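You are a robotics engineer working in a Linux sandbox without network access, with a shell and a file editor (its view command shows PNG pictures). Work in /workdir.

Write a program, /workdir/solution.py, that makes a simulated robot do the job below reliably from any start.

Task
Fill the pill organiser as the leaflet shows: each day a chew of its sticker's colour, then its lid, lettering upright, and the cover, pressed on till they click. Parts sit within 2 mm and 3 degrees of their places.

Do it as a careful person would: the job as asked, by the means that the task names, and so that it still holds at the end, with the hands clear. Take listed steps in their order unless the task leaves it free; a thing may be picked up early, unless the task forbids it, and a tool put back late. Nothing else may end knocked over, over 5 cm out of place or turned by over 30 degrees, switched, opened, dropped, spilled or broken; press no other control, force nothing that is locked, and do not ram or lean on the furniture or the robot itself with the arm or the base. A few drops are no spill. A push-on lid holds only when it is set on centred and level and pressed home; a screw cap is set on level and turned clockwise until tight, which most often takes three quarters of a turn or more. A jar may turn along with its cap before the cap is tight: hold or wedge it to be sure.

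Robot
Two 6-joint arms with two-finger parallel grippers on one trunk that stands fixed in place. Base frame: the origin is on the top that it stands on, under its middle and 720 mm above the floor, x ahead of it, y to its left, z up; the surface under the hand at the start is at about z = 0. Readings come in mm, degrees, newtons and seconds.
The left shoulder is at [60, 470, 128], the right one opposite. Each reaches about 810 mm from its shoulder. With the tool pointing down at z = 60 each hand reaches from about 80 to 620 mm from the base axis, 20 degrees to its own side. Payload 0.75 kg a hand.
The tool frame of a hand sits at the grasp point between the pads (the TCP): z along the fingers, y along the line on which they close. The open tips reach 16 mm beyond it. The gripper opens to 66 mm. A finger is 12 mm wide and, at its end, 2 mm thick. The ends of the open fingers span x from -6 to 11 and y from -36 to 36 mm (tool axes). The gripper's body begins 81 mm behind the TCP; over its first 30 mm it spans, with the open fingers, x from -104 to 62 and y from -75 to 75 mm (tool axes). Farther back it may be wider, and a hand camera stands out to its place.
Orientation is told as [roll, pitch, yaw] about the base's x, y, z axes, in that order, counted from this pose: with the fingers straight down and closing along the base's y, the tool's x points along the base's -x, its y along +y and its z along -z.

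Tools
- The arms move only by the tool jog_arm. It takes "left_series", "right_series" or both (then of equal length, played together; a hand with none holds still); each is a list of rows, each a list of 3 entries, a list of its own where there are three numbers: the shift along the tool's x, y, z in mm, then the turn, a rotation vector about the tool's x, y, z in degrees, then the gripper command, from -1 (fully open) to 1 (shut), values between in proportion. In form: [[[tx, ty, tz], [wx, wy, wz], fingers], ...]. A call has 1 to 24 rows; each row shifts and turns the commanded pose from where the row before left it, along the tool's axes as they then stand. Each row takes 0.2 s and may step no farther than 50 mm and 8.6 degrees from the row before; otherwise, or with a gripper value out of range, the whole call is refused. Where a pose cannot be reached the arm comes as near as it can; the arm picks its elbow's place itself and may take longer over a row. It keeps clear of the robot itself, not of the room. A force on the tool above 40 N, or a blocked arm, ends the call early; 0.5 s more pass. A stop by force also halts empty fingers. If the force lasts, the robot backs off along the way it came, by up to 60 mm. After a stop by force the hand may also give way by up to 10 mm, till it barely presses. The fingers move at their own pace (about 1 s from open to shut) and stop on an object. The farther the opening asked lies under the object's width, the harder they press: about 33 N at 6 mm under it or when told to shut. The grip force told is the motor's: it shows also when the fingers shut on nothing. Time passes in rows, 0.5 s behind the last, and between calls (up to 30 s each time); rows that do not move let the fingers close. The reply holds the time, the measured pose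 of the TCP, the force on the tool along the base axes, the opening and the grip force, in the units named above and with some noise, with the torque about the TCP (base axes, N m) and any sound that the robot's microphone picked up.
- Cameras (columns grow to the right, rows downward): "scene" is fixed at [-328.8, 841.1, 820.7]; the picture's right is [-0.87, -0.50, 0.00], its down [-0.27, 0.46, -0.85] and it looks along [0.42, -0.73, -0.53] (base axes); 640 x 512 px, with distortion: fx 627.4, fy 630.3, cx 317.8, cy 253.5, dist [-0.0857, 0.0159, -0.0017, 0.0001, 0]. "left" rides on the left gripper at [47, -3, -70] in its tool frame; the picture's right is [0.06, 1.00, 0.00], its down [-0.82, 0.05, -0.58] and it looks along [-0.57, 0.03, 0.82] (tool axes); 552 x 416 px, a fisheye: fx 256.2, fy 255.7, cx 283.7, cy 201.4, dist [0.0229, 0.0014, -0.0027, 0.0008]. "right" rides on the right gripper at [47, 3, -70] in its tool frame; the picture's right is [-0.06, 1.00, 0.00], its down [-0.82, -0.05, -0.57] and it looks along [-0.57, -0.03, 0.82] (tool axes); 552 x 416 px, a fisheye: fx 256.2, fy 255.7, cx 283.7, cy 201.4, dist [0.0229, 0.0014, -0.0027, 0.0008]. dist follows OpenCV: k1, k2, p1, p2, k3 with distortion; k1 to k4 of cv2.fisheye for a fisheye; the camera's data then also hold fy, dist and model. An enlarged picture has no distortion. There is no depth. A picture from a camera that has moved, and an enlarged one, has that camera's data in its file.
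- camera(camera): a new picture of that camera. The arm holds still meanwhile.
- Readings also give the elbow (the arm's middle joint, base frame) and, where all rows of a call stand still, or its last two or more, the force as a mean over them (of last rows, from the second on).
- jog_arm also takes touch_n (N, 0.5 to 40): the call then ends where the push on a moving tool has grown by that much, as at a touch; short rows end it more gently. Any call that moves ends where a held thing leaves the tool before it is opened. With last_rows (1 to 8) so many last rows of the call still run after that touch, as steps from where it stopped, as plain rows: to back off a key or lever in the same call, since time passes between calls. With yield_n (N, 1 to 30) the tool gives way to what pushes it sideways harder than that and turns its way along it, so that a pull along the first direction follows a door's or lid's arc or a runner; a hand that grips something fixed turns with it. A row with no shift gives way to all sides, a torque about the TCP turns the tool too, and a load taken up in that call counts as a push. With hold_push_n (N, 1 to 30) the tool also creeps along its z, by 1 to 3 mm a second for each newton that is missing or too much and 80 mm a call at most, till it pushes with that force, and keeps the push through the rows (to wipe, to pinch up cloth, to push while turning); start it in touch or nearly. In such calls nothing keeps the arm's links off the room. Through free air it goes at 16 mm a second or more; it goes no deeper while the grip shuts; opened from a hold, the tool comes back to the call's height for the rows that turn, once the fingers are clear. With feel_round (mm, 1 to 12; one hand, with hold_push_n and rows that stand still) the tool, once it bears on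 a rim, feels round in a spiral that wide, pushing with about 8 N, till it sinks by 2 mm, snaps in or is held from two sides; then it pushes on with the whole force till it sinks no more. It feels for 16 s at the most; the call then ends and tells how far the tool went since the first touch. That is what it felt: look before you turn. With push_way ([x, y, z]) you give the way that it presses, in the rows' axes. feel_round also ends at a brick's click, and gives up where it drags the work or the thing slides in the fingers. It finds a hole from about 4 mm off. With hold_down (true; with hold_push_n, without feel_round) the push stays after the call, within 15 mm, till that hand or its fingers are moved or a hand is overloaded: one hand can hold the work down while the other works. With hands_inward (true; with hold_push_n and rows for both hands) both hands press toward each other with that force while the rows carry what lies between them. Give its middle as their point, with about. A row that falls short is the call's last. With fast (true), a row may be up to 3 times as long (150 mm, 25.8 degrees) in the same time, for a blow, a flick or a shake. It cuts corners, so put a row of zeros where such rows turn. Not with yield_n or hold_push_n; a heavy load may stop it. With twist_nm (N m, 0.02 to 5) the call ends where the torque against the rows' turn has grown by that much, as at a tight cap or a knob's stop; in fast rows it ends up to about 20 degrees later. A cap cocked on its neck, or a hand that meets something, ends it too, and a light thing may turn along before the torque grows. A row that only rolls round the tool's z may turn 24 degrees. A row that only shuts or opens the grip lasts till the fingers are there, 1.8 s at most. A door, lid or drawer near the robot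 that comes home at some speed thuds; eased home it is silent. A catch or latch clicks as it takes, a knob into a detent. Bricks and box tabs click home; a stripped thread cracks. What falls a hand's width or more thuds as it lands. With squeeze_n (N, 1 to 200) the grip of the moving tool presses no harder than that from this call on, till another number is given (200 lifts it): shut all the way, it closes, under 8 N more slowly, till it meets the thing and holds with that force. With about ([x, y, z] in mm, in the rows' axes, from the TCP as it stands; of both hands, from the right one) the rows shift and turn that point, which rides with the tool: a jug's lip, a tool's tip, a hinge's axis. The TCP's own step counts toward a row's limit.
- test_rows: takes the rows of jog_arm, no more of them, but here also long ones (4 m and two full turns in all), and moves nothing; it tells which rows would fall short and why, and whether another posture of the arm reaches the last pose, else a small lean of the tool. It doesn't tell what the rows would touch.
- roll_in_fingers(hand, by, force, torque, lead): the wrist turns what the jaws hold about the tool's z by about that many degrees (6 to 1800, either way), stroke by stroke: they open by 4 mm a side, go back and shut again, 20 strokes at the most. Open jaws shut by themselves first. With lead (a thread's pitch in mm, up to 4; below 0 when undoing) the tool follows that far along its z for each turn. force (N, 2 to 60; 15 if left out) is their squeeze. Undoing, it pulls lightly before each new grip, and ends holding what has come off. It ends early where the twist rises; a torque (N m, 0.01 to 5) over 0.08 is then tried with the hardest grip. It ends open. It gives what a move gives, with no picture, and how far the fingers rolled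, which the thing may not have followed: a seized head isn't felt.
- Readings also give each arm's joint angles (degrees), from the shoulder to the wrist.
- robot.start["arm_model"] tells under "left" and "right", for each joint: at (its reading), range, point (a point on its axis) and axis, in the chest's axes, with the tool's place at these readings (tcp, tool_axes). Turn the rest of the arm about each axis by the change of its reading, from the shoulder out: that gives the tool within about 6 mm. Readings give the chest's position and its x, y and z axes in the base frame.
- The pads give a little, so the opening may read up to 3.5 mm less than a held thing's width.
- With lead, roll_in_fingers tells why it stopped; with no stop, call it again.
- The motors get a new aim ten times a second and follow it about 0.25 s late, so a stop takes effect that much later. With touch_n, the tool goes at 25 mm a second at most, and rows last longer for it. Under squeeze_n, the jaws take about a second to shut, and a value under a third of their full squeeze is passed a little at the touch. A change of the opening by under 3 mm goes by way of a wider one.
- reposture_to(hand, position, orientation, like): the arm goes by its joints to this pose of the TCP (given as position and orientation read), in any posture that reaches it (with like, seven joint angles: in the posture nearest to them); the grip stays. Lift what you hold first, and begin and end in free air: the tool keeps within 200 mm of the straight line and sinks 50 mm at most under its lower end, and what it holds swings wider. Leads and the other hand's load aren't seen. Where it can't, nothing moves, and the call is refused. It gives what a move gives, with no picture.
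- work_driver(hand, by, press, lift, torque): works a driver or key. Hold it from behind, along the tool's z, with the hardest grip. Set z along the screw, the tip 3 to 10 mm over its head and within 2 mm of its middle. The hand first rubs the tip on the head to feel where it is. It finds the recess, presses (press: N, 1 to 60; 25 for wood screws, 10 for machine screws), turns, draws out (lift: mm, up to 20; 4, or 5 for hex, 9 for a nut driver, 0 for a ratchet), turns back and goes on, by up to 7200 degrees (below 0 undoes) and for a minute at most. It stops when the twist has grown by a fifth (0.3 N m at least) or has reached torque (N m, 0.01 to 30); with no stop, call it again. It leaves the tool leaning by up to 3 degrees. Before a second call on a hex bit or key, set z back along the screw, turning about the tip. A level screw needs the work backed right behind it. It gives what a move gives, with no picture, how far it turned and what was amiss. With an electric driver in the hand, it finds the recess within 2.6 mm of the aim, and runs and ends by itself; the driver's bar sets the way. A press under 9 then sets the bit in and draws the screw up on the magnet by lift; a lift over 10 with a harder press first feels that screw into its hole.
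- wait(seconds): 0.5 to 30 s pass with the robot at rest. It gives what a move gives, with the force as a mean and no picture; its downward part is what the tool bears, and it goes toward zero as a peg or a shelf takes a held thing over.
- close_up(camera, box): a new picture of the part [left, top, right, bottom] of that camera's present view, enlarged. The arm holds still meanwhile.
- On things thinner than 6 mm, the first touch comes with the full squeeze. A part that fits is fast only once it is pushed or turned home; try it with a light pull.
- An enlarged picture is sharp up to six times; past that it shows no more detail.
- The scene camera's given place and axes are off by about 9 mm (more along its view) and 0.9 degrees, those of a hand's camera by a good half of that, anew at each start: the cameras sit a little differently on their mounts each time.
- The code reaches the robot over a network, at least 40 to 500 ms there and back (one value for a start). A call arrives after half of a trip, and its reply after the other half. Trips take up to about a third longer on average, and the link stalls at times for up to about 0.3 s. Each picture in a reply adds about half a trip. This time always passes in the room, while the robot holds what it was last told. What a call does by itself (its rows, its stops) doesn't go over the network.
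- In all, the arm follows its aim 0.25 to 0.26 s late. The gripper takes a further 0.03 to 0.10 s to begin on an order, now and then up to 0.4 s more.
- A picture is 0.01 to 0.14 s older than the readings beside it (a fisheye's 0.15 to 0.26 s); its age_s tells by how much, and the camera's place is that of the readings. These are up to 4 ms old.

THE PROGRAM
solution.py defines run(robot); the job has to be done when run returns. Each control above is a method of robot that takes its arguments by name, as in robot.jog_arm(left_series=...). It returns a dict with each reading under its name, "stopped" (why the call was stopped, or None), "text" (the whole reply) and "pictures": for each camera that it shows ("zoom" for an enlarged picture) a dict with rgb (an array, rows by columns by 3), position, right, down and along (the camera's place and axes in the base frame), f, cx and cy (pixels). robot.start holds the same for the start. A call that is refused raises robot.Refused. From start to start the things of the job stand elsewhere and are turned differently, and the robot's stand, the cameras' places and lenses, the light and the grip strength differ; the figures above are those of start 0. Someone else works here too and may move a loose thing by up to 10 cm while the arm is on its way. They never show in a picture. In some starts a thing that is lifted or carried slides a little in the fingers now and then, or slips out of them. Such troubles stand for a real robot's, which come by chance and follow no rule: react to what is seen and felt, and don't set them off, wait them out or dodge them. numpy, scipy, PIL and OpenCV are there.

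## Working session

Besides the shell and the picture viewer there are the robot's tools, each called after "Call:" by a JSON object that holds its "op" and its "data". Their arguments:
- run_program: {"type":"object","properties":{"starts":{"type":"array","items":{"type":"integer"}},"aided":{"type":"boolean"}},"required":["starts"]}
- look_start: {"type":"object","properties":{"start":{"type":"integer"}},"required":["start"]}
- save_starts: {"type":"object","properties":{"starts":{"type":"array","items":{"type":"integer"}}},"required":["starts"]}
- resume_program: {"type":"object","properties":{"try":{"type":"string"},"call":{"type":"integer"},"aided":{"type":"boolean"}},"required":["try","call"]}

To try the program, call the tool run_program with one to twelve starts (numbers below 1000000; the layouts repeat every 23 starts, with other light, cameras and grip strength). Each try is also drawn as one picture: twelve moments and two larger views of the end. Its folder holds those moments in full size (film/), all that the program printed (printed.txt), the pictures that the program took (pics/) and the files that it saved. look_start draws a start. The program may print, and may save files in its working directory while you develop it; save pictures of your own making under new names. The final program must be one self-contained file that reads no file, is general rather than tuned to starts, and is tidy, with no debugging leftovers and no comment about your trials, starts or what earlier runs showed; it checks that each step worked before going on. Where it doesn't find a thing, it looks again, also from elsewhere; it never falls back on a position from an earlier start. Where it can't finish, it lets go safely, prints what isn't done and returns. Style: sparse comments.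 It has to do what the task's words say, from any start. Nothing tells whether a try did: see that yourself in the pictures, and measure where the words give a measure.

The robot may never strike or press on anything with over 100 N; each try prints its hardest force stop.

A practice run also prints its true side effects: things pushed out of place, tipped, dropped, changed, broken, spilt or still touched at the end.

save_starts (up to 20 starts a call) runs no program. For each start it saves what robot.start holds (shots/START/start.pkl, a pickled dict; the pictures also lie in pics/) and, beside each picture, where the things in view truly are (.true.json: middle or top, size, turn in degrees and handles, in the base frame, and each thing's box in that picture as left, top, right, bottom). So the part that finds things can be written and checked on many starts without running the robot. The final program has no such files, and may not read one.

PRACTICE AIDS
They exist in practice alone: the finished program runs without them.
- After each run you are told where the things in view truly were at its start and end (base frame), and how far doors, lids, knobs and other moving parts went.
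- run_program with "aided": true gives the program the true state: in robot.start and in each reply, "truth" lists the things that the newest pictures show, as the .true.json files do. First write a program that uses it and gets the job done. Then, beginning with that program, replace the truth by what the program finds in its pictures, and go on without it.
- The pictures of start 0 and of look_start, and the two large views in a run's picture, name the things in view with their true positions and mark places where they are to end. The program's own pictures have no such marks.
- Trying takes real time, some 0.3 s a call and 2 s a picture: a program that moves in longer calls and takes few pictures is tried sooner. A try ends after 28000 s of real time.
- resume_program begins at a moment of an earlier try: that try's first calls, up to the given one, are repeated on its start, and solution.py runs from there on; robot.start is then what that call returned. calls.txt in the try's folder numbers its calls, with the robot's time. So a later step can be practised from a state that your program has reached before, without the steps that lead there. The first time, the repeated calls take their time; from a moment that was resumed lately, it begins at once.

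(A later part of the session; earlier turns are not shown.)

```bash
cd /workdir && for f in src/50_world.py src/55_table.py src/57_plan.py; do echo "#### $f"; cat $f; done
```

```text
#### src/50_world.py
# ---------------------------------------------------------------- self-calibration

class Reckoning:
    """Learns both arms' errors and the organiser's place from things seen standing on the table."""

    def __init__(self, arms, organiser):
        self.arms, self.sightings = arms, []
        self.first = np.r_[np.zeros(2 * len(ARM_DOUBT)), organiser[:2, 3], heading(organiser)]
        self.prior = np.diag(1 / np.r_[ARM_DOUBT, ARM_DOUBT, 40, 40, 10 * DEG] ** 2)
        self.state, self.info, self.pull = self.first, self.prior, np.zeros(len(self.first))
        self.solve()

    def own(self, arm):
        return self.arms.index(arm) * len(ARM_DOUBT) + np.arange(len(ARM_DOUBT))

    def solve(self):
        self.cov = np.linalg.inv(self.info)
        self.state = self.first + self.cov @ self.pull
        self.organiser = flat(*self.state[-3:-1], 0, self.state[-1])
        for arm in self.arms:
            arm.errors = self.state[self.own(arm)]

    def linear(self, arm, q, seen, pivot, loose):
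        """How far the sighting is off its place, and how that changes with the state."""
        def miss(state):
            found = arm.camera(q, state[self.own(arm)]) @ seen
            place = flat(*found[:2, 3], 0, heading(found)) if loose else flat(*state[-3:-1], 0, state[-1])
            return unstep(pose(-pivot) @ inv(place) @ found @ pose(pivot))
        now, slope = miss(self.state), np.zeros((6, len(self.state)))
        for k in [*self.own(arm), -3, -2, -1]:
            slope[:, k] = (miss(self.state + 1e-5 * np.eye(len(self.state))[k]) - now) / 1e-5
        return now, slope

    def learn(self, arm, q, fit, loose=False):
        noise = 2.5 * np.linalg.inv(fit.info + np.diag(1 / spread(50, 50) ** 2)) + np.diag(spread(0.6, 0.18) ** 2)
        sighting = (arm, q, fit.pose, fit.pivot, loose), noise
        if self.add(*sighting, gate=5):
            self.sightings.append(sighting)
            self.solve()
            return True
        return False

    def add(self, sighting, noise, gate=np.inf):
        rows = slice(2, 5) if sighting[-1] else slice(0, 6)
        miss, slope = (a[rows] for a in self.linear(*sighting))
        noise = noise[rows, rows]
        if miss @ np.linalg.solve(noise + slope @ self.cov @ slope.T, miss) > gate ** 2 * len(miss):
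            return False
        weighted = np.linalg.solve(noise, slope).T
        self.info = self.info + weighted @ slope
        self.pull = self.pull + weighted @ (slope @ (self.state - self.first) - miss)
        return True

    def rework(self):
        self.info, self.pull = self.prior, 0 * self.pull
        for sighting in self.sightings:
            self.add(*sighting)
        self.solve()

    def doubt(self, arm, q, place, pivot, loose=False):
        """The spread to expect of a thing's pose in the camera."""
        _, slope = self.linear(arm, q, inv(arm.camera(q)) @ place, np.array(pivot, float), loose)
        return np.sqrt(np.diag(slope @ self.cov @ slope.T) + spread(1.0, 0.3) ** 2)


#### src/55_table.py
# ---------------------------------------------------------------- the table

class Table:
    """The loose and the seated parts, and the room that pictures have shown to be empty."""

    def __init__(self, reckoning):
        self.reckoning, self.parts, self.seated, self.views = reckoning, [], [], []
        self.colours = []

    def solids(self, without=None, organiser=ORGANISER):
        return np.vstack([carried(self.reckoning.organiser, organiser)]
                         + [carried(part.place, part.kind.solid) for part in self.parts + self.seated if part is not without])

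    def twins(self, part):
        """The known parts and stickers whose colour could be taken for this part's."""
        known = [(other.kind.hues.get(other.name, np.nan), carried(other.place, other.kind.solid, 3))
                 for other in self.parts + self.seated]
        known += [(CHEW.hues[name], carried(self.reckoning.organiser @ pose(sticker(day)), block(-7, 7, -7, 7, -1, 1)))
                  for day, name in enumerate(self.colours)]
        return np.vstack([WALLS[:0]] + [solid for hue, solid in known if abs(wrap(hue - part.kind.hues[part.name], 360)) < 28])

    def note(self, eye):
        ground = ground_chroma(eye)
        self.views.append((eye, ground))
        for part in [part for part in self.parts if part.kind is not COVER]:
            rgb, seen = eye.colours(apply(part.place, patch((-12, 12), (-12, 12), 10)))
            if seen.all() and bare(rgb, ground).mean() > 0.9 and sharpness(eye, part.place) > 0.3 * part.weight:
                self.parts.remove(part)
        built = carried(self.reckoning.organiser, np.vstack([ORGANISER[:1], block(-16, 40, -132, 132, 0, 48)]))
        for spot in spot_parts(eye):
            if not hidden(apply(spot.place, [spot.kind.pivot]), eye.place[:3, 3], built)[0]:
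                self.merge(spot)

    def merge(self, spot):
        for part in self.parts:
            if np.linalg.norm((part.place - spot.place)[:2, 3]) < (200 if spot.kind is part.kind is COVER else 19):
                if spot.weight > 0.7 * part.weight:
                    part.kind, part.name, part.weight = spot.kind, spot.name, spot.weight
                    part.place = min(spot.kind.alike(spot.place), key=lambda place: apart(place, part.place)[1])
                return
        self.parts.append(spot)

    def forget(self, part):
        self.parts = [other for other in self.parts if other is not part]

    def candidates(self, kind, name):
        found = [part for part in self.parts if part.kind is kind and part.name == name]
        best = max([part.weight for part in found], default=0)
        return [part for part in found if part.weight >= min(0.3, best)]

    def risk(self, points, without, organiser=ORGANISER):
        """For each set of points, how near it comes to things and how much of it is in unseen room."""
        gaps = clearance(points, self.solids(without, organiser)).min(1)
        empty = np.zeros(points.shape[:2], bool)
        for eye, ground in self.views:
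            rgb, seen = eye.colours(points)
            empty |= seen & bare(rgb, ground)
        return (6 - gaps).clip(0) ** 2 / 5 + 50 * (gaps < -1) + 15 * (1 - empty.mean(1))

    def free_spots(self, part):
        """Clear places that both arms reach, the roomiest first."""
        spots = plan_grid((220, 0), (140, 160), 20, 0).reshape(-1, 3)
        cost = sum(self.risk(spots[:, None] + patch((-size, size), (-size, size), 6, 7), part)
                   for size in part.kind.half.max() + np.array([12, 24, 40]))
        cost += np.linalg.norm(spots - (180, -20, 0), axis=1) / 80
        return spots[np.argsort(cost)[:6]]


#### src/57_plan.py
# ---------------------------------------------------------------- planning

TILTS, STEEPEST = (0, 8, -8, 15, -15, 22, -22, 30, -30, 37, -37), (-47, 39)
# Tilt, sideways lean and play between the fingers, for taking a fallen part.
TO_TURN = [(tilt, 0, 11) for tilt in STEEPEST]
IN_THE_OPEN = TO_TURN + [(tilt, 0, play) for tilt in (0, 15, -15, 30, -30) for play in (11, 5)]
IN_A_CELL = [(tilt, lean, 3.2) for tilt in (0, 12, -12) for lean in (0, 4, -4, 8, -8, 12, -12)]


class Hold:
    """An arm, and its hand's pose in a part's frame."""

    def __init__(self, arm, tips, width, play):
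        self.arm, self.width, self.opening = arm, width, min(66, width + play)
        self.grasp = tips @ pose(axes=DOWN) @ pose(-TIP)
        self.points = apply(self.grasp, hand_points(self.opening))
        self.tilt, self.across = np.degrees(np.arcsin(-tips[2, 0].clip(-1, 1))), abs(tips[1, 1]) < 0.5


def plain_hold(arm, kind, yaw, tilt):
    """A hold for a standing part. On a lid the fingers stay above the plug, and a steep hold is off its middle."""
    across, shift, depth = yaw % 180 == 90, 0, kind.depth
    if kind is LID and abs(tilt) >= 30:
        shift = np.sign(tilt) * (abs(tilt) - 29)
    elif kind is LID and not across:
        depth -= 5 * abs(np.sin(tilt * DEG))
    tips = flat(0, 0, kind.top - depth, yaw * DEG) @ pose((shift, 0, 0), turn((0, tilt * DEG, 0)))
    return Hold(arm, tips, kind.size[0 if across else 1], 13)


def odd_holds(arm, kind, place, styles):
    """Holds for a part that lies anyhow, about each of its axes that is roughly level."""
    up = place[2, :3]
    for k, sign in itertools.product(range(3 if kind is CHEW else 2), (1, -1)):
        y = sign * np.eye(3)[k]
        if abs(y @ up) < 0.6:
            x = unit(np.cross(y, up))
            for tilt, lean, play in styles:
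                axes = np.c_[x, y, np.cross(x, y)] @ turn((0, tilt * DEG, 0)) @ turn((lean * DEG, 0, 0))
                surface = np.min(kind.size / 2 / (np.abs(axes[:, 2]) + 1e-9))
                for back in {max(0, min(1.5, surface - 4)), max(0, surface - 3.6)}:
                    yield Hold(arm, pose(kind.middle + back * axes[:, 2], axes), kind.size[k], play)


def laid(kind, grip):
    """How a hand with this grip can lay a part on the table, and how many quarter turns that is from upright."""
    for face in np.vstack([np.eye(3)[::-1], -np.eye(3)]):
        x, y, z = grip[:3, :3] @ face
        tilt = np.degrees(np.arctan2(x, -z))
        if abs(y) < 0.5 and STEEPEST[0] - 10 < tilt < STEEPEST[1] + 10:
            place = pose(axes=turn((0, np.clip(tilt, *STEEPEST) * DEG, 0)) @ DOWN) @ grip
            points = apply(place, vertices(kind.solid))
            return pose(-np.r_[points.mean(0)[:2], points[:, 2].min()]) @ place, 1 - face[2]


def strain(arm, hand):
    """How awkward a pose is for the arm."""
    q, above = arm.posture(hand), arm.posture(raised(hand, 15), 6 * DEG)
    if q is None or above is None:
        return np.inf
    elbow, roll, body = q[2] / DEG, abs(q[5]) / DEG, apply(hand, (0, 0, -70))[:2]
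    cramp = max(0, 182 - np.linalg.norm(body - arm.shoulder[:2])) / 3 + max(0, 100 - np.linalg.norm(body)) / 10
    return max(0, 52 - elbow) ** 2 / 45 + max(0, elbow - 145) ** 2 / 30 + max(0, roll - 150) / 10 + cramp


class Planner:
    def __init__(self, arms, table):
        self.arms, self.table, self.shunned = arms, table, []
        self.holds = {kind: [plain_hold(arm, kind, yaw, tilt) for arm in arms for yaw in yaws for tilt in TILTS]
                      for kind, yaws in ((CHEW, [0]), (LID, [0, 90, 180, 270]), (COVER, [0]))}

    def shun(self, arm, hand, cost):
        self.shunned.append((arm, inv(hand), cost))

    def cost(self, hold, place):
        hand = place @ hold.grasp
        return strain(hold.arm, hand) + sum(cost for arm, back, cost in self.shunned if arm is hold.arm
                                            and np.abs(unstep(back @ hand) / spread(6, 4)).max() < 1)

    def takes(self, part):
        """For each hold, its cost and the best of the part's like poses."""
        found = [(hold, place, cost) for hold in self.holds[part.kind] for place in part.kind.alike(part.place)
                 if (cost := self.cost(hold, place)) < np.inf]
        risks = self.table.risk(np.array([apply(place, hold.points) for hold, place, _ in found]), part) if found else []
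        ways = [(hold, (cost + risk + abs(hold.tilt) / 25, place)) for (hold, place, cost), risk in zip(found, risks)]
        return dict(sorted(ways, key=lambda way: -way[1][0]))

    def gives(self, kind, seat):
        """The same for the seat. A camera that stands out beyond the organiser's end sees little of it."""
        middle, ways = self.table.reckoning.organiser[:2, 3], []
        for hold in self.holds[kind]:
            if kind.lean[0] <= round(hold.tilt) <= kind.lean[1] and not hold.across:
                for place in kind.alike(seat)[::max(1, kind.turns // 2)]:
                    blind = np.linalg.norm(apply(place @ hold.grasp, (47, 0, -70))[:2] - middle) > 135
                    if (cost := self.cost(hold, place)) < np.inf:
                        ways.append((hold, (cost + 1.5 * blind + abs(hold.tilt) / 25, place)))
        return dict(sorted(ways, key=lambda way: -way[1][0]))

    def plan(self, parts, seat):
        """The part, its hold, and its poses where it lies and where it goes: its seat or a resting place."""
        gives, takes = self.gives(parts[0].kind, seat), {part: self.takes(part) for part in parts}
        direct = [(cost + gives[hold][0] - part.place[1, 3] / 300, part, hold, place, gives[hold][1])
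                  for part in parts for hold, (cost, place) in takes[part].items() if hold in gives]
        best = min(direct, key=lambda way: way[0], default=(np.inf,))
        easiest = min([(cost, k) for k, part in enumerate(parts) for cost, _ in takes[part].values()], default=None)
        if easiest is not None and gives and best[0] > easiest[0] + min(cost for cost, _ in gives.values()) + 3.5:
            part = parts[easiest[1]]
            best = min(best, self.relay(part, takes[part], gives), key=lambda way: way[0])
        if best[0] == np.inf:
            raise Impasse(f"the {parts[0]} is out of reach")
        return best[1:]

    def rests(self, part):
        for rank, spot in enumerate(self.table.free_spots(part)):
            for yaw in np.arange(0, 360, 45) * DEG:
                yield rank / 5, flat(*spot, yaw)

    def relay(self, part, takes, gives):
        """A place to put the part down, from which it can be taken to its seat."""
        takes, gives = (sorted(ways.items(), key=lambda way: way[1][0])[:4] for ways in (takes, gives))
        best = (np.inf,)
        for extra, rest in self.rests(part):
            there, onward = ([cost + self.cost(hold, rest) for hold, (cost, _) in ways] for ways in (takes, gives))
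            hold, (_, place) = takes[np.argmin(there)]
            if (cost := 3 + extra + min(there) + min(onward)) < best[0]:
                best = cost, part, hold, place, rest
        return best


    def odd_takes(self, part, place, styles):
        """The holds for a fallen part, each with its cost. Those that can turn it upright come cheaper."""
        holds = [hold for arm in self.arms for hold in odd_holds(arm, part.kind, place, styles)]
        risks = self.table.risk(np.array([apply(place, hold.points) for hold in holds]), part,
                                WALLS if styles is IN_A_CELL else ORGANISER)
        ways = []
        for hold, risk in zip(holds, risks):
            if risk < 50 and (cost := self.cost(hold, place)) < np.inf:
                lie, turns = laid(part.kind, inv(hold.grasp))
                tips = hold.grasp @ pose(TIP)
                cost += np.linalg.norm(tips[:3, 3] - part.kind.middle) / 4 + 4 * (1 - (lie @ tips)[2, 2] ** 2)
                ways.append((cost + risk + 9 * turns, hold))
        return sorted(ways, key=lambda way: way[0])

    def righting(self, part):
        x, y, z = apply(inv(self.table.reckoning.organiser) @ part.place, part.kind.middle)
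        sunk = abs(x - CELL_X) < 20 and abs(y) < 124 and z < RIM
        ways = self.odd_takes(part, part.place, IN_A_CELL if sunk and part.kind is CHEW else IN_THE_OPEN)
        if not ways:
            raise Impasse(f"the {part} has fallen where the fingers cannot take it")
        return ways[0][1]

    def landings(self, part, arm, grip):
        """Poses in which to leave a held part, the best first. One that is not upright must let it be turned further."""
        lie, turns = laid(part.kind, grip)
        rests = [(cost, rest @ lie) for extra, rest in self.rests(part) if (cost := extra + strain(arm, rest @ lie @ inv(grip))) < np.inf]
        risks = self.table.risk(np.array([apply(rest @ inv(grip), hand_points(arm.gap + 11)) for _, rest in rests]), part)
        rests = sorted(((cost + risk, rest) for (cost, rest), risk in zip(rests, risks)), key=lambda way: way[0])[:20]
        if turns:
            rests = [(cost + min([99] + [way[0] for way in self.odd_takes(part, rest, TO_TURN)]), rest) for cost, rest in rests]
        return [rest for _, rest in sorted(rests, key=lambda way: way[0])]

    def viewpoints(self, at):
        """An arm, and poses from which its camera looks down on a point from three sides."""
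        offers = []
        for arm in self.arms:
            chosen = []
            for side in (20, 140, 260):
                hands = [pose(at, Rotation.from_euler("ZYZY", (side, 22, roll, 15), degrees=True).as_matrix() @ DOWN)
                         @ pose(-TIP - (0, 0, 80)) for roll in range(0, 360, 30)]
                costs = self.table.risk(np.array([apply(hand, hand_points(66)) for hand in hands]), None)
                costs += [strain(arm, hand) + 10 * (1 + hand[2, 2]) for hand in hands]
                chosen.append((min(costs.min(), 50), hands[costs.argmin()]))
            offers.append((sum(cost for cost, _ in chosen), arm, [hand for cost, hand in chosen if cost < 50]))
        return min(offers, key=lambda offer: offer[0])[1:]
```

```bash
cd /workdir && cat src/60_job.py; cat tmp/dev.py tmp/trace.py tmp/sub.py
```

```text
# ---------------------------------------------------------------- the job

# Where a hand looks from: x, y, z, yaw, pitch.
OUTLOOKS = {"right": [(330, -100, 200, 0, 10), (400, -200, 250, 90, 10), (300, -120, 150, 160, 0), (200, -130, 250, 90, 15),
                      (150, -330, 270, 90, 10), (440, -400, 270, 0, 10), (250, -470, 270, 0, 10)],
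            "left": [(290, 20, 190, -10, 10), (370, 120, 240, -90, 10), (270, 10, 150, -160, 0), (170, 130, 260, -90, 15),
                     (200, 330, 270, -90, 10), (400, 280, 270, -20, 10)]}
SHIFTS = [(0, 0, 0, 0, 0), (-40, 40, 30, 35, 5), (30, 20, -20, -35, -5)]
# Heights of the fingertips.
TRAVEL, HOVER, DEEPEST = 72, 65, 17.8


def outlook(x, y, z, yaw, pitch):
    return flat(x, y, z, yaw * DEG) @ pose(axes=turn((0, pitch * DEG, 0)) @ DOWN)


def surroundings(organiser, seat):
    return apply(organiser @ pose((0, seat[1, 3], 17)), corners((42, 54), 18))


def near_seat(off, share):
    """Whether a part is within this share of what is allowed."""
    return np.less(apart(off, np.eye(4)), (2 * share, 3 * DEG * share)).all()


class Job:
    def __init__(self, robot):
        self.robot, self.arms = robot, [Arm(robot, side) for side in OUTLOOKS]
        self.arm, self.out = self.arms[0], set(self.arms)
        self.reckoning = self.table = self.planner = self.held = None
        self.colours, self.lids_on, self.flaws = [], [], []
        self.steps = [(CHEW, day) for day in range(7)] + [(LID, day) for day in range(7)] + [(COVER, 3)]

    @property
    def organiser(self):
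        return self.reckoning.organiser

    def park(self, arm):
        arm.travel(outlook(300, 0.9 * arm.shoulder[1], 250, 0, 0), 130)
        self.out.discard(arm)

    def use(self, arm):
        for other in self.out - {arm}:
            self.park(other)
        self.arm, self.out = arm, {arm}

    # ------------------------------------------------------------ looking round

    def tour(self, shift):
        eyes = []
        for arm in self.arms:
            self.use(arm)
            arm.opening = 66
            for view in OUTLOOKS[arm.side]:
                target = outlook(*(view + np.multiply(shift, (1, np.sign(arm.shoulder[1]), 1, 1, 1))))
                if arm.can_travel(target, 130):
                    arm.travel(target, 130)
                    eyes.append(arm.look())
                    if not self.reckoning and arm.fingers_seen < 0.97:
                        arm.find_fingers(eyes[-1])
        return eyes

    def survey(self):
        eyes = []
        for shift in SHIFTS:
            eyes += self.tour(shift)
            if found := first_sight(eyes):
                break
        else:
            raise Impasse("the organiser was not found")
        eye, fit = found
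        self.reckoning = Reckoning(self.arms, eye.place @ fit.pose)
        self.table = Table(self.reckoning)
        self.planner = Planner(self.arms, self.table)
        eyes.sort(key=lambda other: (other is not eye, other.arm is not eye.arm))
        near = [eye for eye in eyes if self.sight_organiser(eye) is not None]
        self.reckoning.rework()
        for arm in self.arms:
            arm.white = white_balance([eye for eye in near if eye.arm is arm], self.organiser)
        for eye in eyes:
            eye.rgb /= eye.arm.white
        self.take_stock(eyes)
        self.colours = [sticker_colour(near, self.organiser, day) for day in range(7)]

    def take_stock(self, eyes):
        for eye in eyes:
            eye.place = eye.arm.camera(eye.q)
            eye.blockers = np.vstack([eye.blockers, carried(inv(eye.place) @ self.organiser, ORGANISER, -0.5)])
            self.table.note(eye)
        for cover in spot_cover(eyes, self.organiser):
            self.table.merge(cover)

    def find(self, kind, name):
        for shift in SHIFTS[1:] + SHIFTS[:1]:
            if not self.table.candidates(kind, name):
                self.take_stock(self.tour(shift))
        if not self.table.candidates(kind, name):
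            raise Impasse(f"no {name} {kind.name} was found")
        return self.table.candidates(kind, name)

    def sight_organiser(self, eye, guess=None, blockers=()):
        """The organiser's pose as this picture shows it, or None."""
        arm, pivot = eye.arm, np.array([0, 0, 20.0])
        doubt = self.reckoning.doubt(arm, eye.q, self.organiser, pivot)
        seen = inv(arm.camera(eye.q)) @ (self.organiser if guess is None else guess)
        lids = [carried(seen @ LID.seat(day), LID.solid, 1) for day in self.lids_on]
        options = {"pivot": pivot, "blockers": np.vstack([eye.blockers, *blockers, *lids])}
        reach = np.linalg.norm(doubt[:2])
        strip = Fit(eye, strip_edges, seen, 3 * doubt, min(30, 6 * reach), **options)
        fit = max((Fit(eye, organiser_edges, start, k * doubt, min(30, times * reach), **options)
                   for start, k, times in ((seen, 2, 3), (seen, 4, 6), (strip.pose, 3, 0.6))), key=lambda fit: fit.score)
        if doubt[1] > 6:
            fit = slide_along(eye, fit, 2 * doubt)
        if fit.share < 0.55 or fit.count < 40:
            return None
        if guess is None and not self.reckoning.learn(arm, eye.q, fit):
            return None
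        eye.place = arm.camera(eye.q)
        return eye.place @ fit.pose

    def measure(self, eye, part, place, sigma, reach, blockers=None):
        """Fits the part's outline, starting from where it is thought to be."""
        kind, (inside, outside) = part.kind, part.colours(eye, place)
        tint = eye.haze(inside, outside) if kind is COVER else eye.tint(vivid(inside), dull(outside))
        return Fit(eye, kind.edges, inv(eye.place) @ place, sigma, reach, kind.pivot, tint, blockers)

    def recognise(self, eye, part, place, sigma, reach, blockers=None):
        """The pose of a part that has been seen closely before: by its lettering, or else by its outline."""
        if part.lettering:
            seen, likeness = part.lettering.match(eye, inv(eye.place) @ place, sigma, reach)
            if likeness > 0.7:
                return eye.place @ seen
        fit = self.measure(eye, part, place, sigma, reach, blockers)
        return eye.place @ fit.pose if fit.share > 0.45 else None

    # ------------------------------------------------------------ picking up

    def still_there(self, part):
        """Looks down on the part, and notes what else has changed nearby."""
        kind, name, planned = part.kind, part.name, part.place
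        part.weight = min(part.weight, 0.3)
        self.table.note(self.arm.look())
        if kind is not COVER and part.weight <= 0.3:
            self.table.forget(part)
        return (part in self.table.parts and (part.kind, part.name) == (kind, name)
                and np.less(apart(part.place, planned), (10, 20 * DEG)).all())

    def locate(self, part, sigma, reach, learn=True):
        arm, kind = self.arm, part.kind
        eye = arm.look(None if kind is COVER else apply(part.place, corners(kind.half, kind.top, 16)))
        fit = self.measure(eye, part, part.place, sigma, reach)
        inside, outside = part.colours(eye, eye.place @ fit.pose)
        if fit.share < 0.55 or abs(chroma(vivid(inside)) - chroma(dull(outside))) < (0.045 if kind is COVER else 0.12):
            self.table.forget(part)
            raise Trouble(f"the {part} is not where it was")
        if learn:
            self.reckoning.learn(arm, eye.q, fit, loose=True)
        found = arm.camera() @ fit.pose
        part.place = pose(apply(found, kind.pivot), levelled(found)[:3, :3]) @ pose(-kind.pivot)
        part.lettering = Lettering(eye, kind, inv(arm.camera()) @ part.place) if kind is CHEW else None

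    def pick(self, part):
        arm, kind, grasp = self.arm, part.kind, part.hold.grasp
        self.locate(part, spread((6, 6, 3), (1, 1, 6)), 9)
        arm.travel(raised(part.place @ grasp, kind.depth + 8), HOVER)
        self.locate(part, spread((3, 3, 1.5), (0.6, 0.6, 3)), 4)
        arm.settle(raised(part.place @ grasp, kind.depth + 4), within=1.5)
        arm.move(raised(part.place @ grasp, 1))
        for again in (True, True, False):
            arm.settle(part.place @ grasp)
            if kind is CHEW:
                self.locate(part, spread((1.5, 1.5, 0.4), (0.3, 0.3, 2)), 3, learn=False)
            self.grip(part)
            x, y, z = (grasp @ part.grip)[:3, 3]
            if not again or np.linalg.norm((x / 2, y / 2, z)) < 0.3 * kind.depth:
                return self.table.forget(part)
            self.held = None
            arm.fingers(part.hold.opening)

    def grip(self, part):
        arm, grasp = self.arm, part.hold.grasp
        arm.fingers(0, part.kind.squeeze)
        if not self.gripping(part):
            self.table.forget(part)
            raise Trouble(f"the {part} was missed")
        # The fingers centre the part and square it up.
        x, _, z, _, pitch, _ = unstep(pose(-TIP) @ inv(arm.hand) @ part.place @ grasp @ pose(TIP))
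        part.grip, self.held = pose(TIP) @ step([x, 0, z, 0, pitch, 0]) @ pose(-TIP) @ inv(grasp), part

    def gripping(self, part):
        return self.arm.opening == 0 and -4.5 < self.arm.gap - part.hold.width < 2.5

    def check_grip(self, eye):
        """Sees how the part lies in the fingers."""
        arm, part = self.arm, self.held
        thought = arm.hand @ part.grip
        loose = spread((0.8, 2, 2), (3, 1, 1)) if part.hold.across else spread((2, 0.8, 2), (1, 3, 1))
        found = self.recognise(eye, part, thought, spread(0.4, 0.7) if part.lettering else loose, 5)
        if found is not None and part.lettering and np.linalg.norm((found - thought)[:3, 3]) > 1:
            found = self.recognise(eye, part, thought, loose, 5)
        if found is None or not self.gripping(part):
            raise Trouble(f"the {part} has shifted in the fingers")
        part.grip = inv(arm.hand) @ found

    # ------------------------------------------------------------ putting down

    def carry(self, place, above):
        arm, part = self.arm, self.held
        arm.travel(raised(place, above) @ inv(part.grip), TRAVEL)
        if not self.gripping(part):
            raise Trouble(f"the {part} slipped out")

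    def sight(self, seat, organiser=None):
        """Compares the held part with the organiser in one picture; gives the organiser's pose."""
        arm, part = self.arm, self.held
        kind, near = part.kind, self.organiser if organiser is None else organiser
        if kind is COVER:
            eye, held = arm.look(), []
        else:
            eye = arm.look(np.vstack([apply(arm.hand @ part.grip, corners(kind.half, kind.top, 5)), surroundings(near, seat)]))
            self.check_grip(eye)
            held = [carried(inv(eye.place) @ arm.hand @ part.grip, kind.solid, 1)]
        organiser = self.sight_organiser(eye, organiser, held)
        if organiser is None:
            raise Trouble("the organiser is not seen well enough")
        return organiser

    def steer(self, place, above, within, tries=14):
        grip = self.held.grip
        slack = (0.5, 40, 90) if self.held.kind is COVER else (0.5 if above else 1, 10, 25)
        self.arm.settle(raised(place, above) @ inv(grip), grip[:3, 3], within, slack, tries)

    def let_go(self, opening):
        self.arm.fingers(opening)
        self.held = None
        self.arm.lift(HOVER)

    def put_down(self, place):
        arm, part = self.arm, self.held
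        self.carry(place, 8)
        self.steer(place, 2, 2, 4)
        self.steer(place, 0, 1.0, 3)
        part.place, part.weight = flat(*(arm.hand @ part.grip)[:2, 3], 0, heading(arm.hand @ part.grip)), 1.0
        self.table.parts.append(part)
        self.let_go(part.hold.opening)

    def inspect(self, part, seat, day):
        """The organiser's pose, and that of the part as seen from its seat."""
        arm = self.arm
        eye = arm.look(surroundings(self.organiser, seat))
        organiser = self.sight_organiser(eye, self.organiser)
        if organiser is None:
            return None, None
        walls = [carried(inv(eye.place) @ organiser, cell_walls(day), 0.3)] if part.kind is CHEW else []
        found = self.recognise(eye, part, organiser @ seat, spread((3, 3, 0.2), (0.4, 0.4, 4)), 8, np.vstack([eye.blockers, *walls]))
        return organiser, None if found is None else inv(organiser @ seat) @ found

    def touch_down(self, seat, organiser):
        """Lowers the chew till it is on the cell's floor, or sinks no further."""
        arm, part, heights = self.arm, self.held, [np.inf]
        for _ in range(3):
            self.steer(organiser @ seat, 0, 0.8, 1)
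            organiser = self.sight(seat, organiser)
            heights.append((inv(organiser @ seat) @ arm.hand @ part.grip)[2, 3])
            if heights[-1] < 1:
                break
            if heights[-2] - 0.4 < heights[-1] < 2.5:
                # It is blocked, so it lies a little further along the line of sight than it seemed to.
                ray = (arm.hand @ part.grip - arm.camera())[:3, 3]
                part.grip = inv(arm.hand) @ pose(-ray / ray[2] * (heights[-1] - 0.3)) @ arm.hand @ part.grip
                break
        return organiser

    def set_chew(self, seat, organiser):
        """Even a short fall makes a chew bounce, but fingers that open too deep in the cell jam in its rim."""
        arm, part = self.arm, self.held
        for _ in range(4):
            self.steer(organiser @ seat, 2.5, 0.7, 8)
            organiser = self.touch_down(seat, organiser)
            off, tips = inv(organiser @ seat) @ arm.hand @ part.grip, apply(inv(organiser) @ arm.hand, TIP)[2]
            if near_seat(off, 0.55) and off[2, 3] < 1.5 or tips < DEEPEST:
                break
        if tips < DEEPEST:
            self.steer(organiser @ seat, off[2, 3] + DEEPEST + 1 - tips, 0.7)
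        arm.fingers(arm.gap + 3.2)
        if arm.gap < arm.opening - 1.1:
            arm.fingers(arm.gap - 0.5)
        self.held = None
        arm.lift(HOVER)

    def seat_chew(self, seat, day):
        arm, part = self.arm, self.held
        self.carry(self.organiser @ seat, RIM - FLOOR + 7)
        organiser = self.sight(seat)
        arm.move(raised(organiser @ seat, 7) @ inv(part.grip), 7)
        self.set_chew(seat, self.sight(seat, organiser))
        for again in (True, True, True, False):
            organiser, off = self.inspect(part, seat, day)
            if off is None or near_seat(off, 0.85) or not again:
                return off is not None and near_seat(off, 1)
            if (organiser := self.regrip(part, seat, day, organiser, off)) is None:
                self.let_go(arm.opening)
            else:
                self.set_chew(seat, organiser)

    def regrip(self, part, seat, day, organiser, off):
        """Takes the chew again in its cell. The hand leans toward the cell's middle, to clear the rim."""
        arm = self.arm

        def hand(above):
            side = off[1, 3]
            tips = pose((0, -np.clip(side / 4, -0.5, 0.5), CHEW_TOP - CHEW.depth + above))
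            lean = pose(axes=turn((np.clip(side / 28, -0.2, 0.2), 0, 0))) @ pose((0, 0, CHEW.depth - CHEW_TOP))
            return organiser @ seat @ flat(*off[:2, 3], 0, heading(off)) @ tips @ lean @ part.hold.grasp

        arm.fingers(part.hold.width + 4.4)
        arm.move(hand(10), 8)
        organiser, off = self.inspect(part, seat, day)
        if off is None:
            return None
        arm.settle(hand(6), within=0.6)
        arm.settle(hand(2.5), within=0.8, tries=2)
        arm.settle(hand(0), within=0.8, tries=2)
        part.place = organiser @ seat @ off
        if apply(inv(part.place) @ arm.hand, TIP)[2] > CHEW_TOP - 2.3:
            return None
        self.grip(part)
        return organiser

    def snap_on(self, seat, clearance, force):
        arm, part = self.arm, self.held
        if part.kind is COVER:
            arm.move(raised(arm.hand, 12))
            self.check_grip(arm.look())
        self.carry(self.organiser @ seat, clearance + 7)
        organiser = None
        for _ in range(3):
            organiser = self.sight(seat, organiser)
            arm.move(raised(organiser @ seat, clearance + 2.5) @ inv(part.grip), 8)
            if part.kind is COVER:
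                organiser = self.sight(seat, organiser)
            self.steer(organiser @ seat, clearance + 2, 0.9)
            arm.follow(arm.straight(arm.q, raised(organiser @ seat, 1.5) @ inv(part.grip), 3))
            if not arm.clicked:
                arm.press(force)
            if arm.clicked:
                return self.let_go(part.hold.opening)
            arm.move(raised(organiser @ seat, clearance + 7) @ inv(part.grip), 8)
        raise Trouble(f"the {part} did not click")

    # ------------------------------------------------------------ the steps

    def reaches(self, hand):
        clear = self.arm.can_travel(hand, TRAVEL)
        if not clear:
            self.planner.shun(self.arm, hand, 20)
        return clear

    def attempt(self, kind, day):
        """One try at a step; True once the part is in its place."""
        name = {CHEW: self.colours[day], LID: DAYS[day], COVER: "clear"}[kind]
        part, part.hold, part.place, goal = self.planner.plan(self.find(kind, name), self.organiser @ kind.seat(day))
        arm, grasp, seat = part.hold.arm, part.hold.grasp, inv(self.organiser) @ goal
        self.use(arm)
        if not self.reaches(part.place @ grasp):
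            return False
        arm.opening = part.hold.opening
        arm.travel(part.place @ grasp, TRAVEL, descend=False)
        if not self.still_there(part) or not self.reaches(goal @ grasp):
            return False
        self.planner.shun(arm, part.place @ grasp, 2)
        self.pick(part)
        if goal[2, 3] == 0:
            self.put_down(goal)
            return False
        if kind is CHEW:
            if not self.seat_chew(seat, day):
                self.flaws.append(f"{DAYS[day]}'s chew is off the middle of its cell")
        elif kind is LID:
            self.snap_on(seat, PLUG, 15)
            self.lids_on.append(day)
            self.inspect(part, seat, day)
        else:
            self.snap_on(seat, RIM - PLUG + LID_TOP - SHOULDER, 20)
        return True

    def recover(self):
        """Puts down what is held, and looks at what lies below the hand."""
        arm, part = self.arm, self.held
        if part and self.gripping(part):
            rests = sorted(self.planner.rests(part), key=lambda rest: rest[0] + strain(arm, rest[1] @ inv(part.grip)))
            self.put_down(next((rest for _, rest in rests if self.reaches(rest @ inv(part.grip))), rests[0][1]))
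        else:
            self.let_go(max(arm.gap + 4, arm.opening))
        arm.opening = 66
        arm.lift(110)
        self.table.note(arm.look())

    def work(self):
        self.survey()
        while self.steps:
            troubles = 0
            for _ in range(40):
                try:
                    if self.attempt(*self.steps[0]):
                        break
                except Trouble as trouble:
                    print(trouble)
                    if (troubles := troubles + 1) > 8:
                        raise
                    self.recover()
            else:
                raise Impasse("no way of holding the part works")
            self.steps.pop(0)


def run(robot):
    job = Job(robot)
    try:
        job.work()
    except (Trouble, Impasse, robot.Refused) as trouble:
        print("Stopped:", trouble)
    for arm in list(job.out):
        job.park(arm)
import pickle,time,traceback
np.set_printoptions(precision=1,suppress=True,linewidth=200)
def draw(eye,fits,text='',z=1):
    im=eye.rgb*min(3,200/max(np.percentile(eye.rgb,98),1))
    im=np.ascontiguousarray(cv2.resize(im.clip(0,255).astype(np.uint8),None,fx=z,fy=z,interpolation=cv2.INTER_CUBIC))
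    for f in fits:
        if not f.count: continue
        at=(eye.project(apply(f.pose,f.edges[:,:3]))+.5)*z-.5
        for p,a in zip(at,f.agree): cv2.circle(im,(int(p[0]*16),int(p[1]*16)),14,(0,255,0) if a else (255,0,0),-1,cv2.LINE_AA,4)
    cv2.putText(im,text,(4,16),0,.5,(255,255,0),1,cv2.LINE_AA)
    return im
def vec(T): return unstep(T)/np.r_[1,1,1,DEG,DEG,DEG]
class Rec:
    def __init__(s,robot):
        s.r=robot; s.start=robot.start; s.log=[('start',{},robot.start)]; s.Refused=robot.Refused; s.hook=None
    def __getattr__(s,n):
        def f(**k):
            t=time.time()
            r=getattr(s.r,n)(**k); r['_dt']=time.time()-t; s.log.append((n,k,{**r,'pictures':{c:{**p,'rgb':cv2.imencode('.png',p['rgb'])[1]} for c,p in (r.get('pictures') or {}).items()}}))
            if s.hook: s.hook(n,k,r)
            return r
        return f
    def save(s): pickle.dump(s.log,open('log.pkl','wb'))
# development wrapper: writes trace.txt and overlays, prints little
import resource
_run=run; TR=[]; EYES=[]; JOB=[]; STOP_AFTER=None; DIAG=True
def tr(*a): TR.append(f'[{len(JOB[0].robot.log)-1 if JOB else 0}] '+' '.join(str(x) for x in a))
_print=print
def print(*a): tr('PRINT',*a); _print(f'[{len(JOB[0].robot.log)-1}]',*[str(x)[:150] for x in a])
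_Fi=Fit.__init__
def _fi(s,eye,shape,guess,*a,**k):
    _Fi(s,eye,shape,guess,*a,**k); s.guess=guess; eye.__dict__.setdefault('fits',{})[getattr(shape,'__name__','')]=s
Fit.__init__=_fi
_look=Arm.look
def _lk(s,*a):
    if JOB[0].table: flush()
    e=_look(s,*a); e.n=len(s.robot.log)-1; EYES.append(e); return e
def flush():
    for e in EYES: cv2.imwrite(f'o{e.n:04d}.jpg',draw(e,getattr(e,'fits',{}).values(),str(e.n))[...,::-1])
    EYES.clear(); open('trace.txt','w').write('\n'.join(TR)+'\n')
Arm.look=_lk
def wrapm(cls,name,after):
    f=getattr(cls,name)
    def g(s,*a,**k):
        r=f(s,*a,**k); after(s,r,*a,**k); return r
    setattr(cls,name,g)
def truths(job,key):
    for n,k,r in job.robot.log[::-1]:
        if r.get('truth') and n in('camera','close_up'): return [t for t in r['truth'] if key in t['name']]
    return []
def ftxt(f): return 'none' if f is None else f'{f.share:.2f} {f.count} {vec(pose(-f.pivot)@inv(f.guess)@f.pose@pose(f.pivot))}'
wrapm(Job,'measure',lambda s,r,eye,part,*a,**k:tr('  measure',part,ftxt(r)))
wrapm(Lettering,'match',lambda s,r,eye,guess,*a:tr('  letter',f'{r[1]:.2f}',vec(pose((0,0,-s.top))@inv(guess)@r[0]@pose((0,0,s.top)))))
wrapm(Job,'sight_organiser',lambda s,r,eye,*a,**k:tr('  org',r is not None,ftxt(eye.fits['organiser_edges'])))
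wrapm(Job,'sight',lambda s,r,seat,*a,**k:tr('  on seat',vec(inv(r@seat)@s.arm.hand@s.held.grip)))
wrapm(Arm,'settle',lambda s,r,*a,**k:tr('  settle',round(r,2)))
wrapm(Planner,'plan',lambda s,r,*a:tr('PLAN',r[0],r[1].arm.side,(r[1].yaw,r[1].tilt),vec(r[2])[[0,1,5]],'->',vec(r[3])[[0,1,2,5]]))
wrapm(Arm,'can_travel',lambda s,r,*a:r or tr('  REFUSED',s.side,s.robot.log[-1][2]['text'][:120].replace('\n',' ')))
wrapm(Job,'still_there',lambda s,r,part:r or tr('  MOVED',part,part in s.table.parts,vec(part.place)[[0,1,5]]))
wrapm(Job,'grip',lambda s,r,part:tr('  grip',part,s.arm.gap,vec(part.hold.grasp@part.grip)))
wrapm(Job,'survey',lambda s,r:tr('SURVEY',vec(s.organiser),s.colours,[(str(p),*[int(v) for v in p.place[:2,3]],round(float(p.weight),2)) for p in s.table.parts]))
RES=[]
wrapm(Arm,'find_fingers',lambda s,r,e:tr('  FINGERS',s.side,round(s.fingers_seen,2),vec(inv(s.told_mount)@s.mount)))
_fg=Arm.fingers
def _fing(s,*a,**k):
    h=s.hand; r=_fg(s,*a,**k); tr('  fingers',round(s.opening,1),'gap',s.gap,'moved',vec(pose(-TIP)@inv(h)@s.hand@pose(TIP)),'elbow',int(s.q[2]/DEG)); return r
Arm.fingers=_fing
_rec=Job.recover; NREC=[0]; MAXREC=5
def _recover(s):
    NREC[0]+=1
    if NREC[0]>MAXREC: raise KeyboardInterrupt('too many troubles')
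    _rec(s)
Job.recover=_recover
_tour=Job.tour; NT=[0]; MAXT=4
def _tr(s,*a):
    NT[0]+=1; tr('TOUR',NT[0])
    if NT[0]>MAXT: raise KeyboardInterrupt('too many tours')
    return _tour(s,*a)
Job.tour=_tr
def _insp(s,r,part,seat,day):
    o=truths(s,'pill org'); t=''; r=r[1]
    if o:
        O=flat(*o[0]['centre'][:2],0,(o[0]['yaw']+90)*DEG); c=apply(O@seat,(0,0,0))
        ts=sorted(truths(s,part.kind.name),key=lambda t:np.hypot(*(t['centre'][:2]-c[:2])))
        if ts: t=f"truth {(np.array(ts[0]['centre'])-[*c[:2],0])@(O@seat)[:3,:3]} yaw {wrap(ts[0]['yaw']-o[0]['yaw'],90):.0f} tilt {ts[0].get('tilt')}"
    tr('SEEN',part,day,None if r is None else vec(r),t); RES.append(f"{part.kind.name[0]}{day}:"+('?' if r is None else f"{np.hypot(*r[:2,3]):.1f}/{abs(heading(r))/DEG:.1f}"))
wrapm(Job,'inspect',_insp)
def _att(s,r,kind,day):
    if r: tr('DONE',kind.name,day)
    if r and STOP_AFTER==(kind.name,day): raise Impasse('stop')
wrapm(Job,'attempt',_att)
_ji=Job.__init__
def _jinit(s,r): _ji(s,r); JOB.append(s); SETUP(s)
Job.__init__=_jinit
def SETUP(job): pass
def run(robot):
    R=Rec(robot)
    def hook(n,k,r):
        if r.get('stopped') or r.get('heard'): tr('  EVENT',r.get('heard'),str(r.get('stopped'))[:130])
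    R.hook=hook; t0=time.time()
    try: _run(R)
    except BaseException: _print(traceback.format_exc()[-400:])
    finally:
        _print(' '.join(r for r in RES if r[0]=='c' or '?' in r),'left',len(JOB[0].steps),'calls',len(R.log),'clock',[r['clock'] for _,_,r in R.log if 'clock' in r][-1],'real',int(time.time()-t0),'MB',resource.getrusage(0).ru_maxrss//1024)
        flush()
        R.save()
def sub(p,*pairs):
    s=open(p).read()
    for a,b in zip(pairs[::2],pairs[1::2]):
        if isinstance(a,tuple): i=s.index(a[0]); s=s[:i]+b+s[s.index(a[1],i):]
        else:
            assert a in s,(p,a); s=s.replace(a,b)
    open(p,'w').write(s)
```

```bash
cd /workdir && ls runs | tail -12; ls runs/028_start34 | head -20; cat runs/028_start34/printed.txt | head -40; grep -n -A40 "SEEN" runs/028_start34/trace.txt | tail -90
```

```text
024_start35
025_start24
026_start24
027_start24
028_start29
028_start30
028_start31
028_start32
028_start33
028_start34
028_start35
028_start36
calls.txt
film
film.png
log.pkl
o0004.jpg
o0005.jpg
o0008.jpg
o0009.jpg
o0012.jpg
o0015.jpg
o0018.jpg
o0021.jpg
o0024.jpg
o0028.jpg
o0029.jpg
o0032.jpg
o0035.jpg
o0038.jpg
o0041.jpg
o0044.jpg
[461] the Friday lid is not where it was
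c0:0.4/0.1 c1:1.0/0.4 c2:0.8/0.7 c3:3.0/0.3 c3:3.1/0.3 c3:3.0/0.3 c3:3.2/0.5 c3:3.0/0.2 c3:3.2/0.2 c3:3.0/0.3 c4:0.8/0.3 c5:1.0/0.2 c6:1.2/0.1 left 0 calls 605 clock 914.5 real 1500 MB 518
327-[425] PLAN Thursday lid right (180, 0) [ 390.9 -551.4 -119.7] -> [333.7 -88.2  29.  -89.6]
328-[431]   measure Thursday lid 0.91 174 [ 0.3 -0.6 -0.3 -0.2 -0.4  0.3]
329-[433]   measure Thursday lid 0.95 172 [-0.  -0.1  0.4  0.3 -0.1 -0.3]
330-[435]   settle 0.73
331-[443]   settle 0.52
332-[444]   fingers 0.0 gap 46.9 moved [ 0.6  0.  -0.3 -0.1  0.1 -0.2] elbow 119
333-[444]   grip Thursday lid 46.9 [-0.2  0.  -0.5 -0.  -0.2  0. ]
334-[446]   measure Thursday lid 0.94 136 [ 0.3 -0.1  0.5  0.8  1.6 -0.4]
335-[446]   org True 0.86 254 [-0.1 -0.   0.2  0.1 -0.7 -0.1]
336-[446]   on seat [ 4.1  2.7  5.8  1.9 -0.3 -0.4]
337-[448]   settle 0.81
338-[450]   EVENT snap stopped in row 3 (right hand): it sank and bears again, or is held from two sides; the commanded pose is now the measured one
339-[451]   fingers 61.0 gap 61.0 moved [ 0.   0.  -0.2 -0.   0.1 -0. ] elbow 81
340-[453]   org True 0.88 280 [-0.2 -0.   0.   0.2 -0.6 -0.1]
341-[453]   measure Thursday lid 0.70 125 [-0.8 -0.2  0.   0.1 -0.1  0.7]
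342:[453] SEEN Thursday lid 3 [-0.8 -0.2  0.   0.1 -0.1  0.7] 
343-[453] DONE lid 3
344-[453] PLAN Friday lid right (0, 0) [ 212.5 -241.6  -90. ] -> [ 334.  -124.2   29.   -89.6]
345-[459]   measure Friday lid 0.92 163 [-0.4 -0.3  0.6  0.3  0.6 -0.3]
346-[461]   measure Friday lid 0.69 122 [ 2.1  2.4  1.7  0.1 -0.  -0.1]
347-[461] PRINT the Friday lid is not where it was
348-[462]   fingers 65.0 gap 64.9 moved [0.  0.3 0.8 0.1 0.2 0. ] elbow 133
349-[465] TOUR 2
350-[505] PLAN Friday lid right (0, 0) [ 270.6 -267.2  -86.8] -> [ 333.9 -124.2   29.   -89.6]
351-[511]   measure Friday lid 0.93 164 [0.  0.  0.9 0.1 0.5 0.4]
352-[513]   measure Friday lid 0.86 153 [ 0.2 -0.6 -0.6  0.5 -0.2  0.1]
353-[514]   settle 0.65
354-[517]   settle 0.67
355-[518]   fingers 0.0 gap 46.9 moved [-0.  -0.   0.   0.  -0.1 -0. ] elbow 130
356-[518]   grip Friday lid 46.9 [ 0.1  0.  -0.   0.   0.4  0. ]
357-[520]   measure Friday lid 0.80 127 [ 0.3 -0.1  0.1  0.2 -1.8  0.1]
358-[520]   org True 0.80 187 [-0.  -0.1  0.1  0.2 -0.1 -0.2]
359-[520]   on seat [ 1.  -1.  12.   0.4 -2.   0.1]
360-[522]   settle 0.8
361-[524]   EVENT snap stopped in row 3 (right hand): it sank and bears again, or is held from two sides; the commanded pose is now the measured one
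362-[525]   fingers 61.0 gap 61.0 moved [ 0.  -0.  -0.1 -0.   0.  -0. ] elbow 94
363-[527]   org True 0.86 250 [-0.1 -0.   0.1  0.1 -0.3 -0. ]
364-[527]   measure Friday lid 0.94 172 [ 0.3 -0.3  0.4  0.1 -0.1 -0.6]
365:[527] SEEN Friday lid 4 [ 0.3 -0.2  0.4  0.1 -0.1 -0.6] 
366-[527] DONE lid 4
367-[527] PLAN Saturday lid right (180, 0) [ 160.1 -299.1  180. ] -> [ 334.2 -160.2   29.   -89.6]
368-[532]   measure Saturday lid 0.90 161 [ 0.2 -0.2 -0.3 -0.2  0.3 -0.2]
369-[534]   measure Saturday lid 0.90 159 [ 0.3  0.6  0.2 -0.1 -0.2  0.1]
370-[535]   settle 1.28
371-[537]   settle 0.35
372-[538]   fingers 0.0 gap 46.9 moved [-0.3  0.9  0.3 -0.3 -0.  -0.2] elbow 148
373-[538]   grip Saturday lid 46.9 [ 0.5 -0.   0.2  0.   0.3  0. ]
374-[540]   measure Saturday lid 0.93 135 [ 0.5 -0.1 -0.   0.6  0.9 -0.5]
375-[540]   org True 0.73 256 [-0.  -0.1  0.4  0.2 -0.7 -0.1]
376-[540]   on seat [ 1.4 -0.7 14.   0.4  0.3 -0.3]
377-[542]   settle 0.74
378-[544]   EVENT snap stopped in row 3 (right hand): it sank and bears again, or is held from two sides; the commanded pose is now the measured one
379-[545]   fingers 61.0 gap 61.0 moved [-0.1 -0.  -0.1  0.  -0.1  0. ] elbow 97
380-[547]   org True 0.78 243 [-0.   0.   0.1  0.3 -0.3 -0.1]
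381-[547]   measure Saturday lid 0.61 112 [-0.3 -0.3 -0.1  0.   0.1  0.4]
382:[547] SEEN Saturday lid 5 [-0.4 -0.3 -0.1  0.   0.1  0.4] 
383-[547] DONE lid 5
384-[547] PLAN Sunday lid right (0, 0) [ 362.2 -350.5  -94.6] -> [ 334.5 -196.1   29.   -89.6]
385-[553]   measure Sunday lid 0.91 161 [-0.5  0.1  0.7 -0.1  0.6 -0.1]
386-[555]   measure Sunday lid 0.84 149 [-0.1 -0.7 -0.2  0.5 -0.1 -0. ]
387-[556]   settle 0.91
388-[559]   settle 0.46
389-[560]   fingers 0.0 gap 46.9 moved [-0.1  0.2 -0.  -0.  -0.   0. ] elbow 123
390-[560]   grip Sunday lid 46.9 [-0.4  0.   0.3  0.  -0.1  0. ]
391-[562]   measure Sunday lid 0.89 131 [ 0.1  0.1 -0.   0.6 -0.3  0.4]
392-[562]   org True 0.86 80 [-0.   0.  -0.4 -0.1  0.5  0. ]
393-[562]   on seat [ 2.4  0.1 11.1  1.3 -1.2  0.6]
394-[566]   settle 0.66
395-[568]   EVENT snap stopped in row 3 (right hand): it sank and bears again, or is held from two sides; the commanded pose is now the measured one
396-[569]   fingers 61.0 gap 61.0 moved [ 0.1 -0.2 -0.   0.1  0.1 -0.1] elbow 107
397-[571]   org True 0.93 94 [ 0.   0.  -0.2 -0.   0.4  0. ]
398-[571]   measure Sunday lid 0.78 150 [ 0.9 -0.8  0.   0.3  0.  -0.6]
399:[571] SEEN Sunday lid 6 [ 0.9 -0.7  0.   0.3  0.  -0.6] 
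400-[571] DONE lid 6
401-[571] PLAN clear cover right (0, 0) [424. -52.  84.] -> [333.7 -88.1  23.   90.4]
402-[577]   measure clear cover 0.96 278 [-3.4  0.2 -1.1 -0.3  0.2 -0.4]
403-[579]   measure clear cover 0.90 260 [-1.8  0.2  0.9  0.  -0.2 -0. ]
404-[580]   settle 1.14
405-[591]   settle 1.16
406-[592]   fingers 0.0 gap 54.6 moved [ 0.  0.  0.  0. -0.  0.] elbow 53
407-[592]   grip clear cover 54.6 [ 0.9  0.   1.1  0.  -0.5  0. ]
408-[594]   measure clear cover 0.90 248 [ 1.3  0.1  0.4  0.3 -0.   0.1]
409-[596]   org True 0.87 189 [ 0.  -0.  -0.1  0.   0.2 -0. ]
410-[596]   on seat [-0.9  0.5 27.8 -0.7  0.6  0.6]
411-[598]   org True 0.94 202 [ 0.1 -0.   0.  -0.1  0.1 -0. ]
412-[598]   on seat [ 0.1 -0.  26.1 -0.1 -0.4 -0.1]
413-[599]   settle 0.66
414-[601]   EVENT snap stopped in row 3 (right hand): it sank and bears again, or is held from two sides; the commanded pose is now the measured one
415-[602]   fingers 66.0 gap 66.0 moved [-0.  -0.  -0.1  0.  -0.  -0. ] elbow 84
416-[603] DONE cover 3
```

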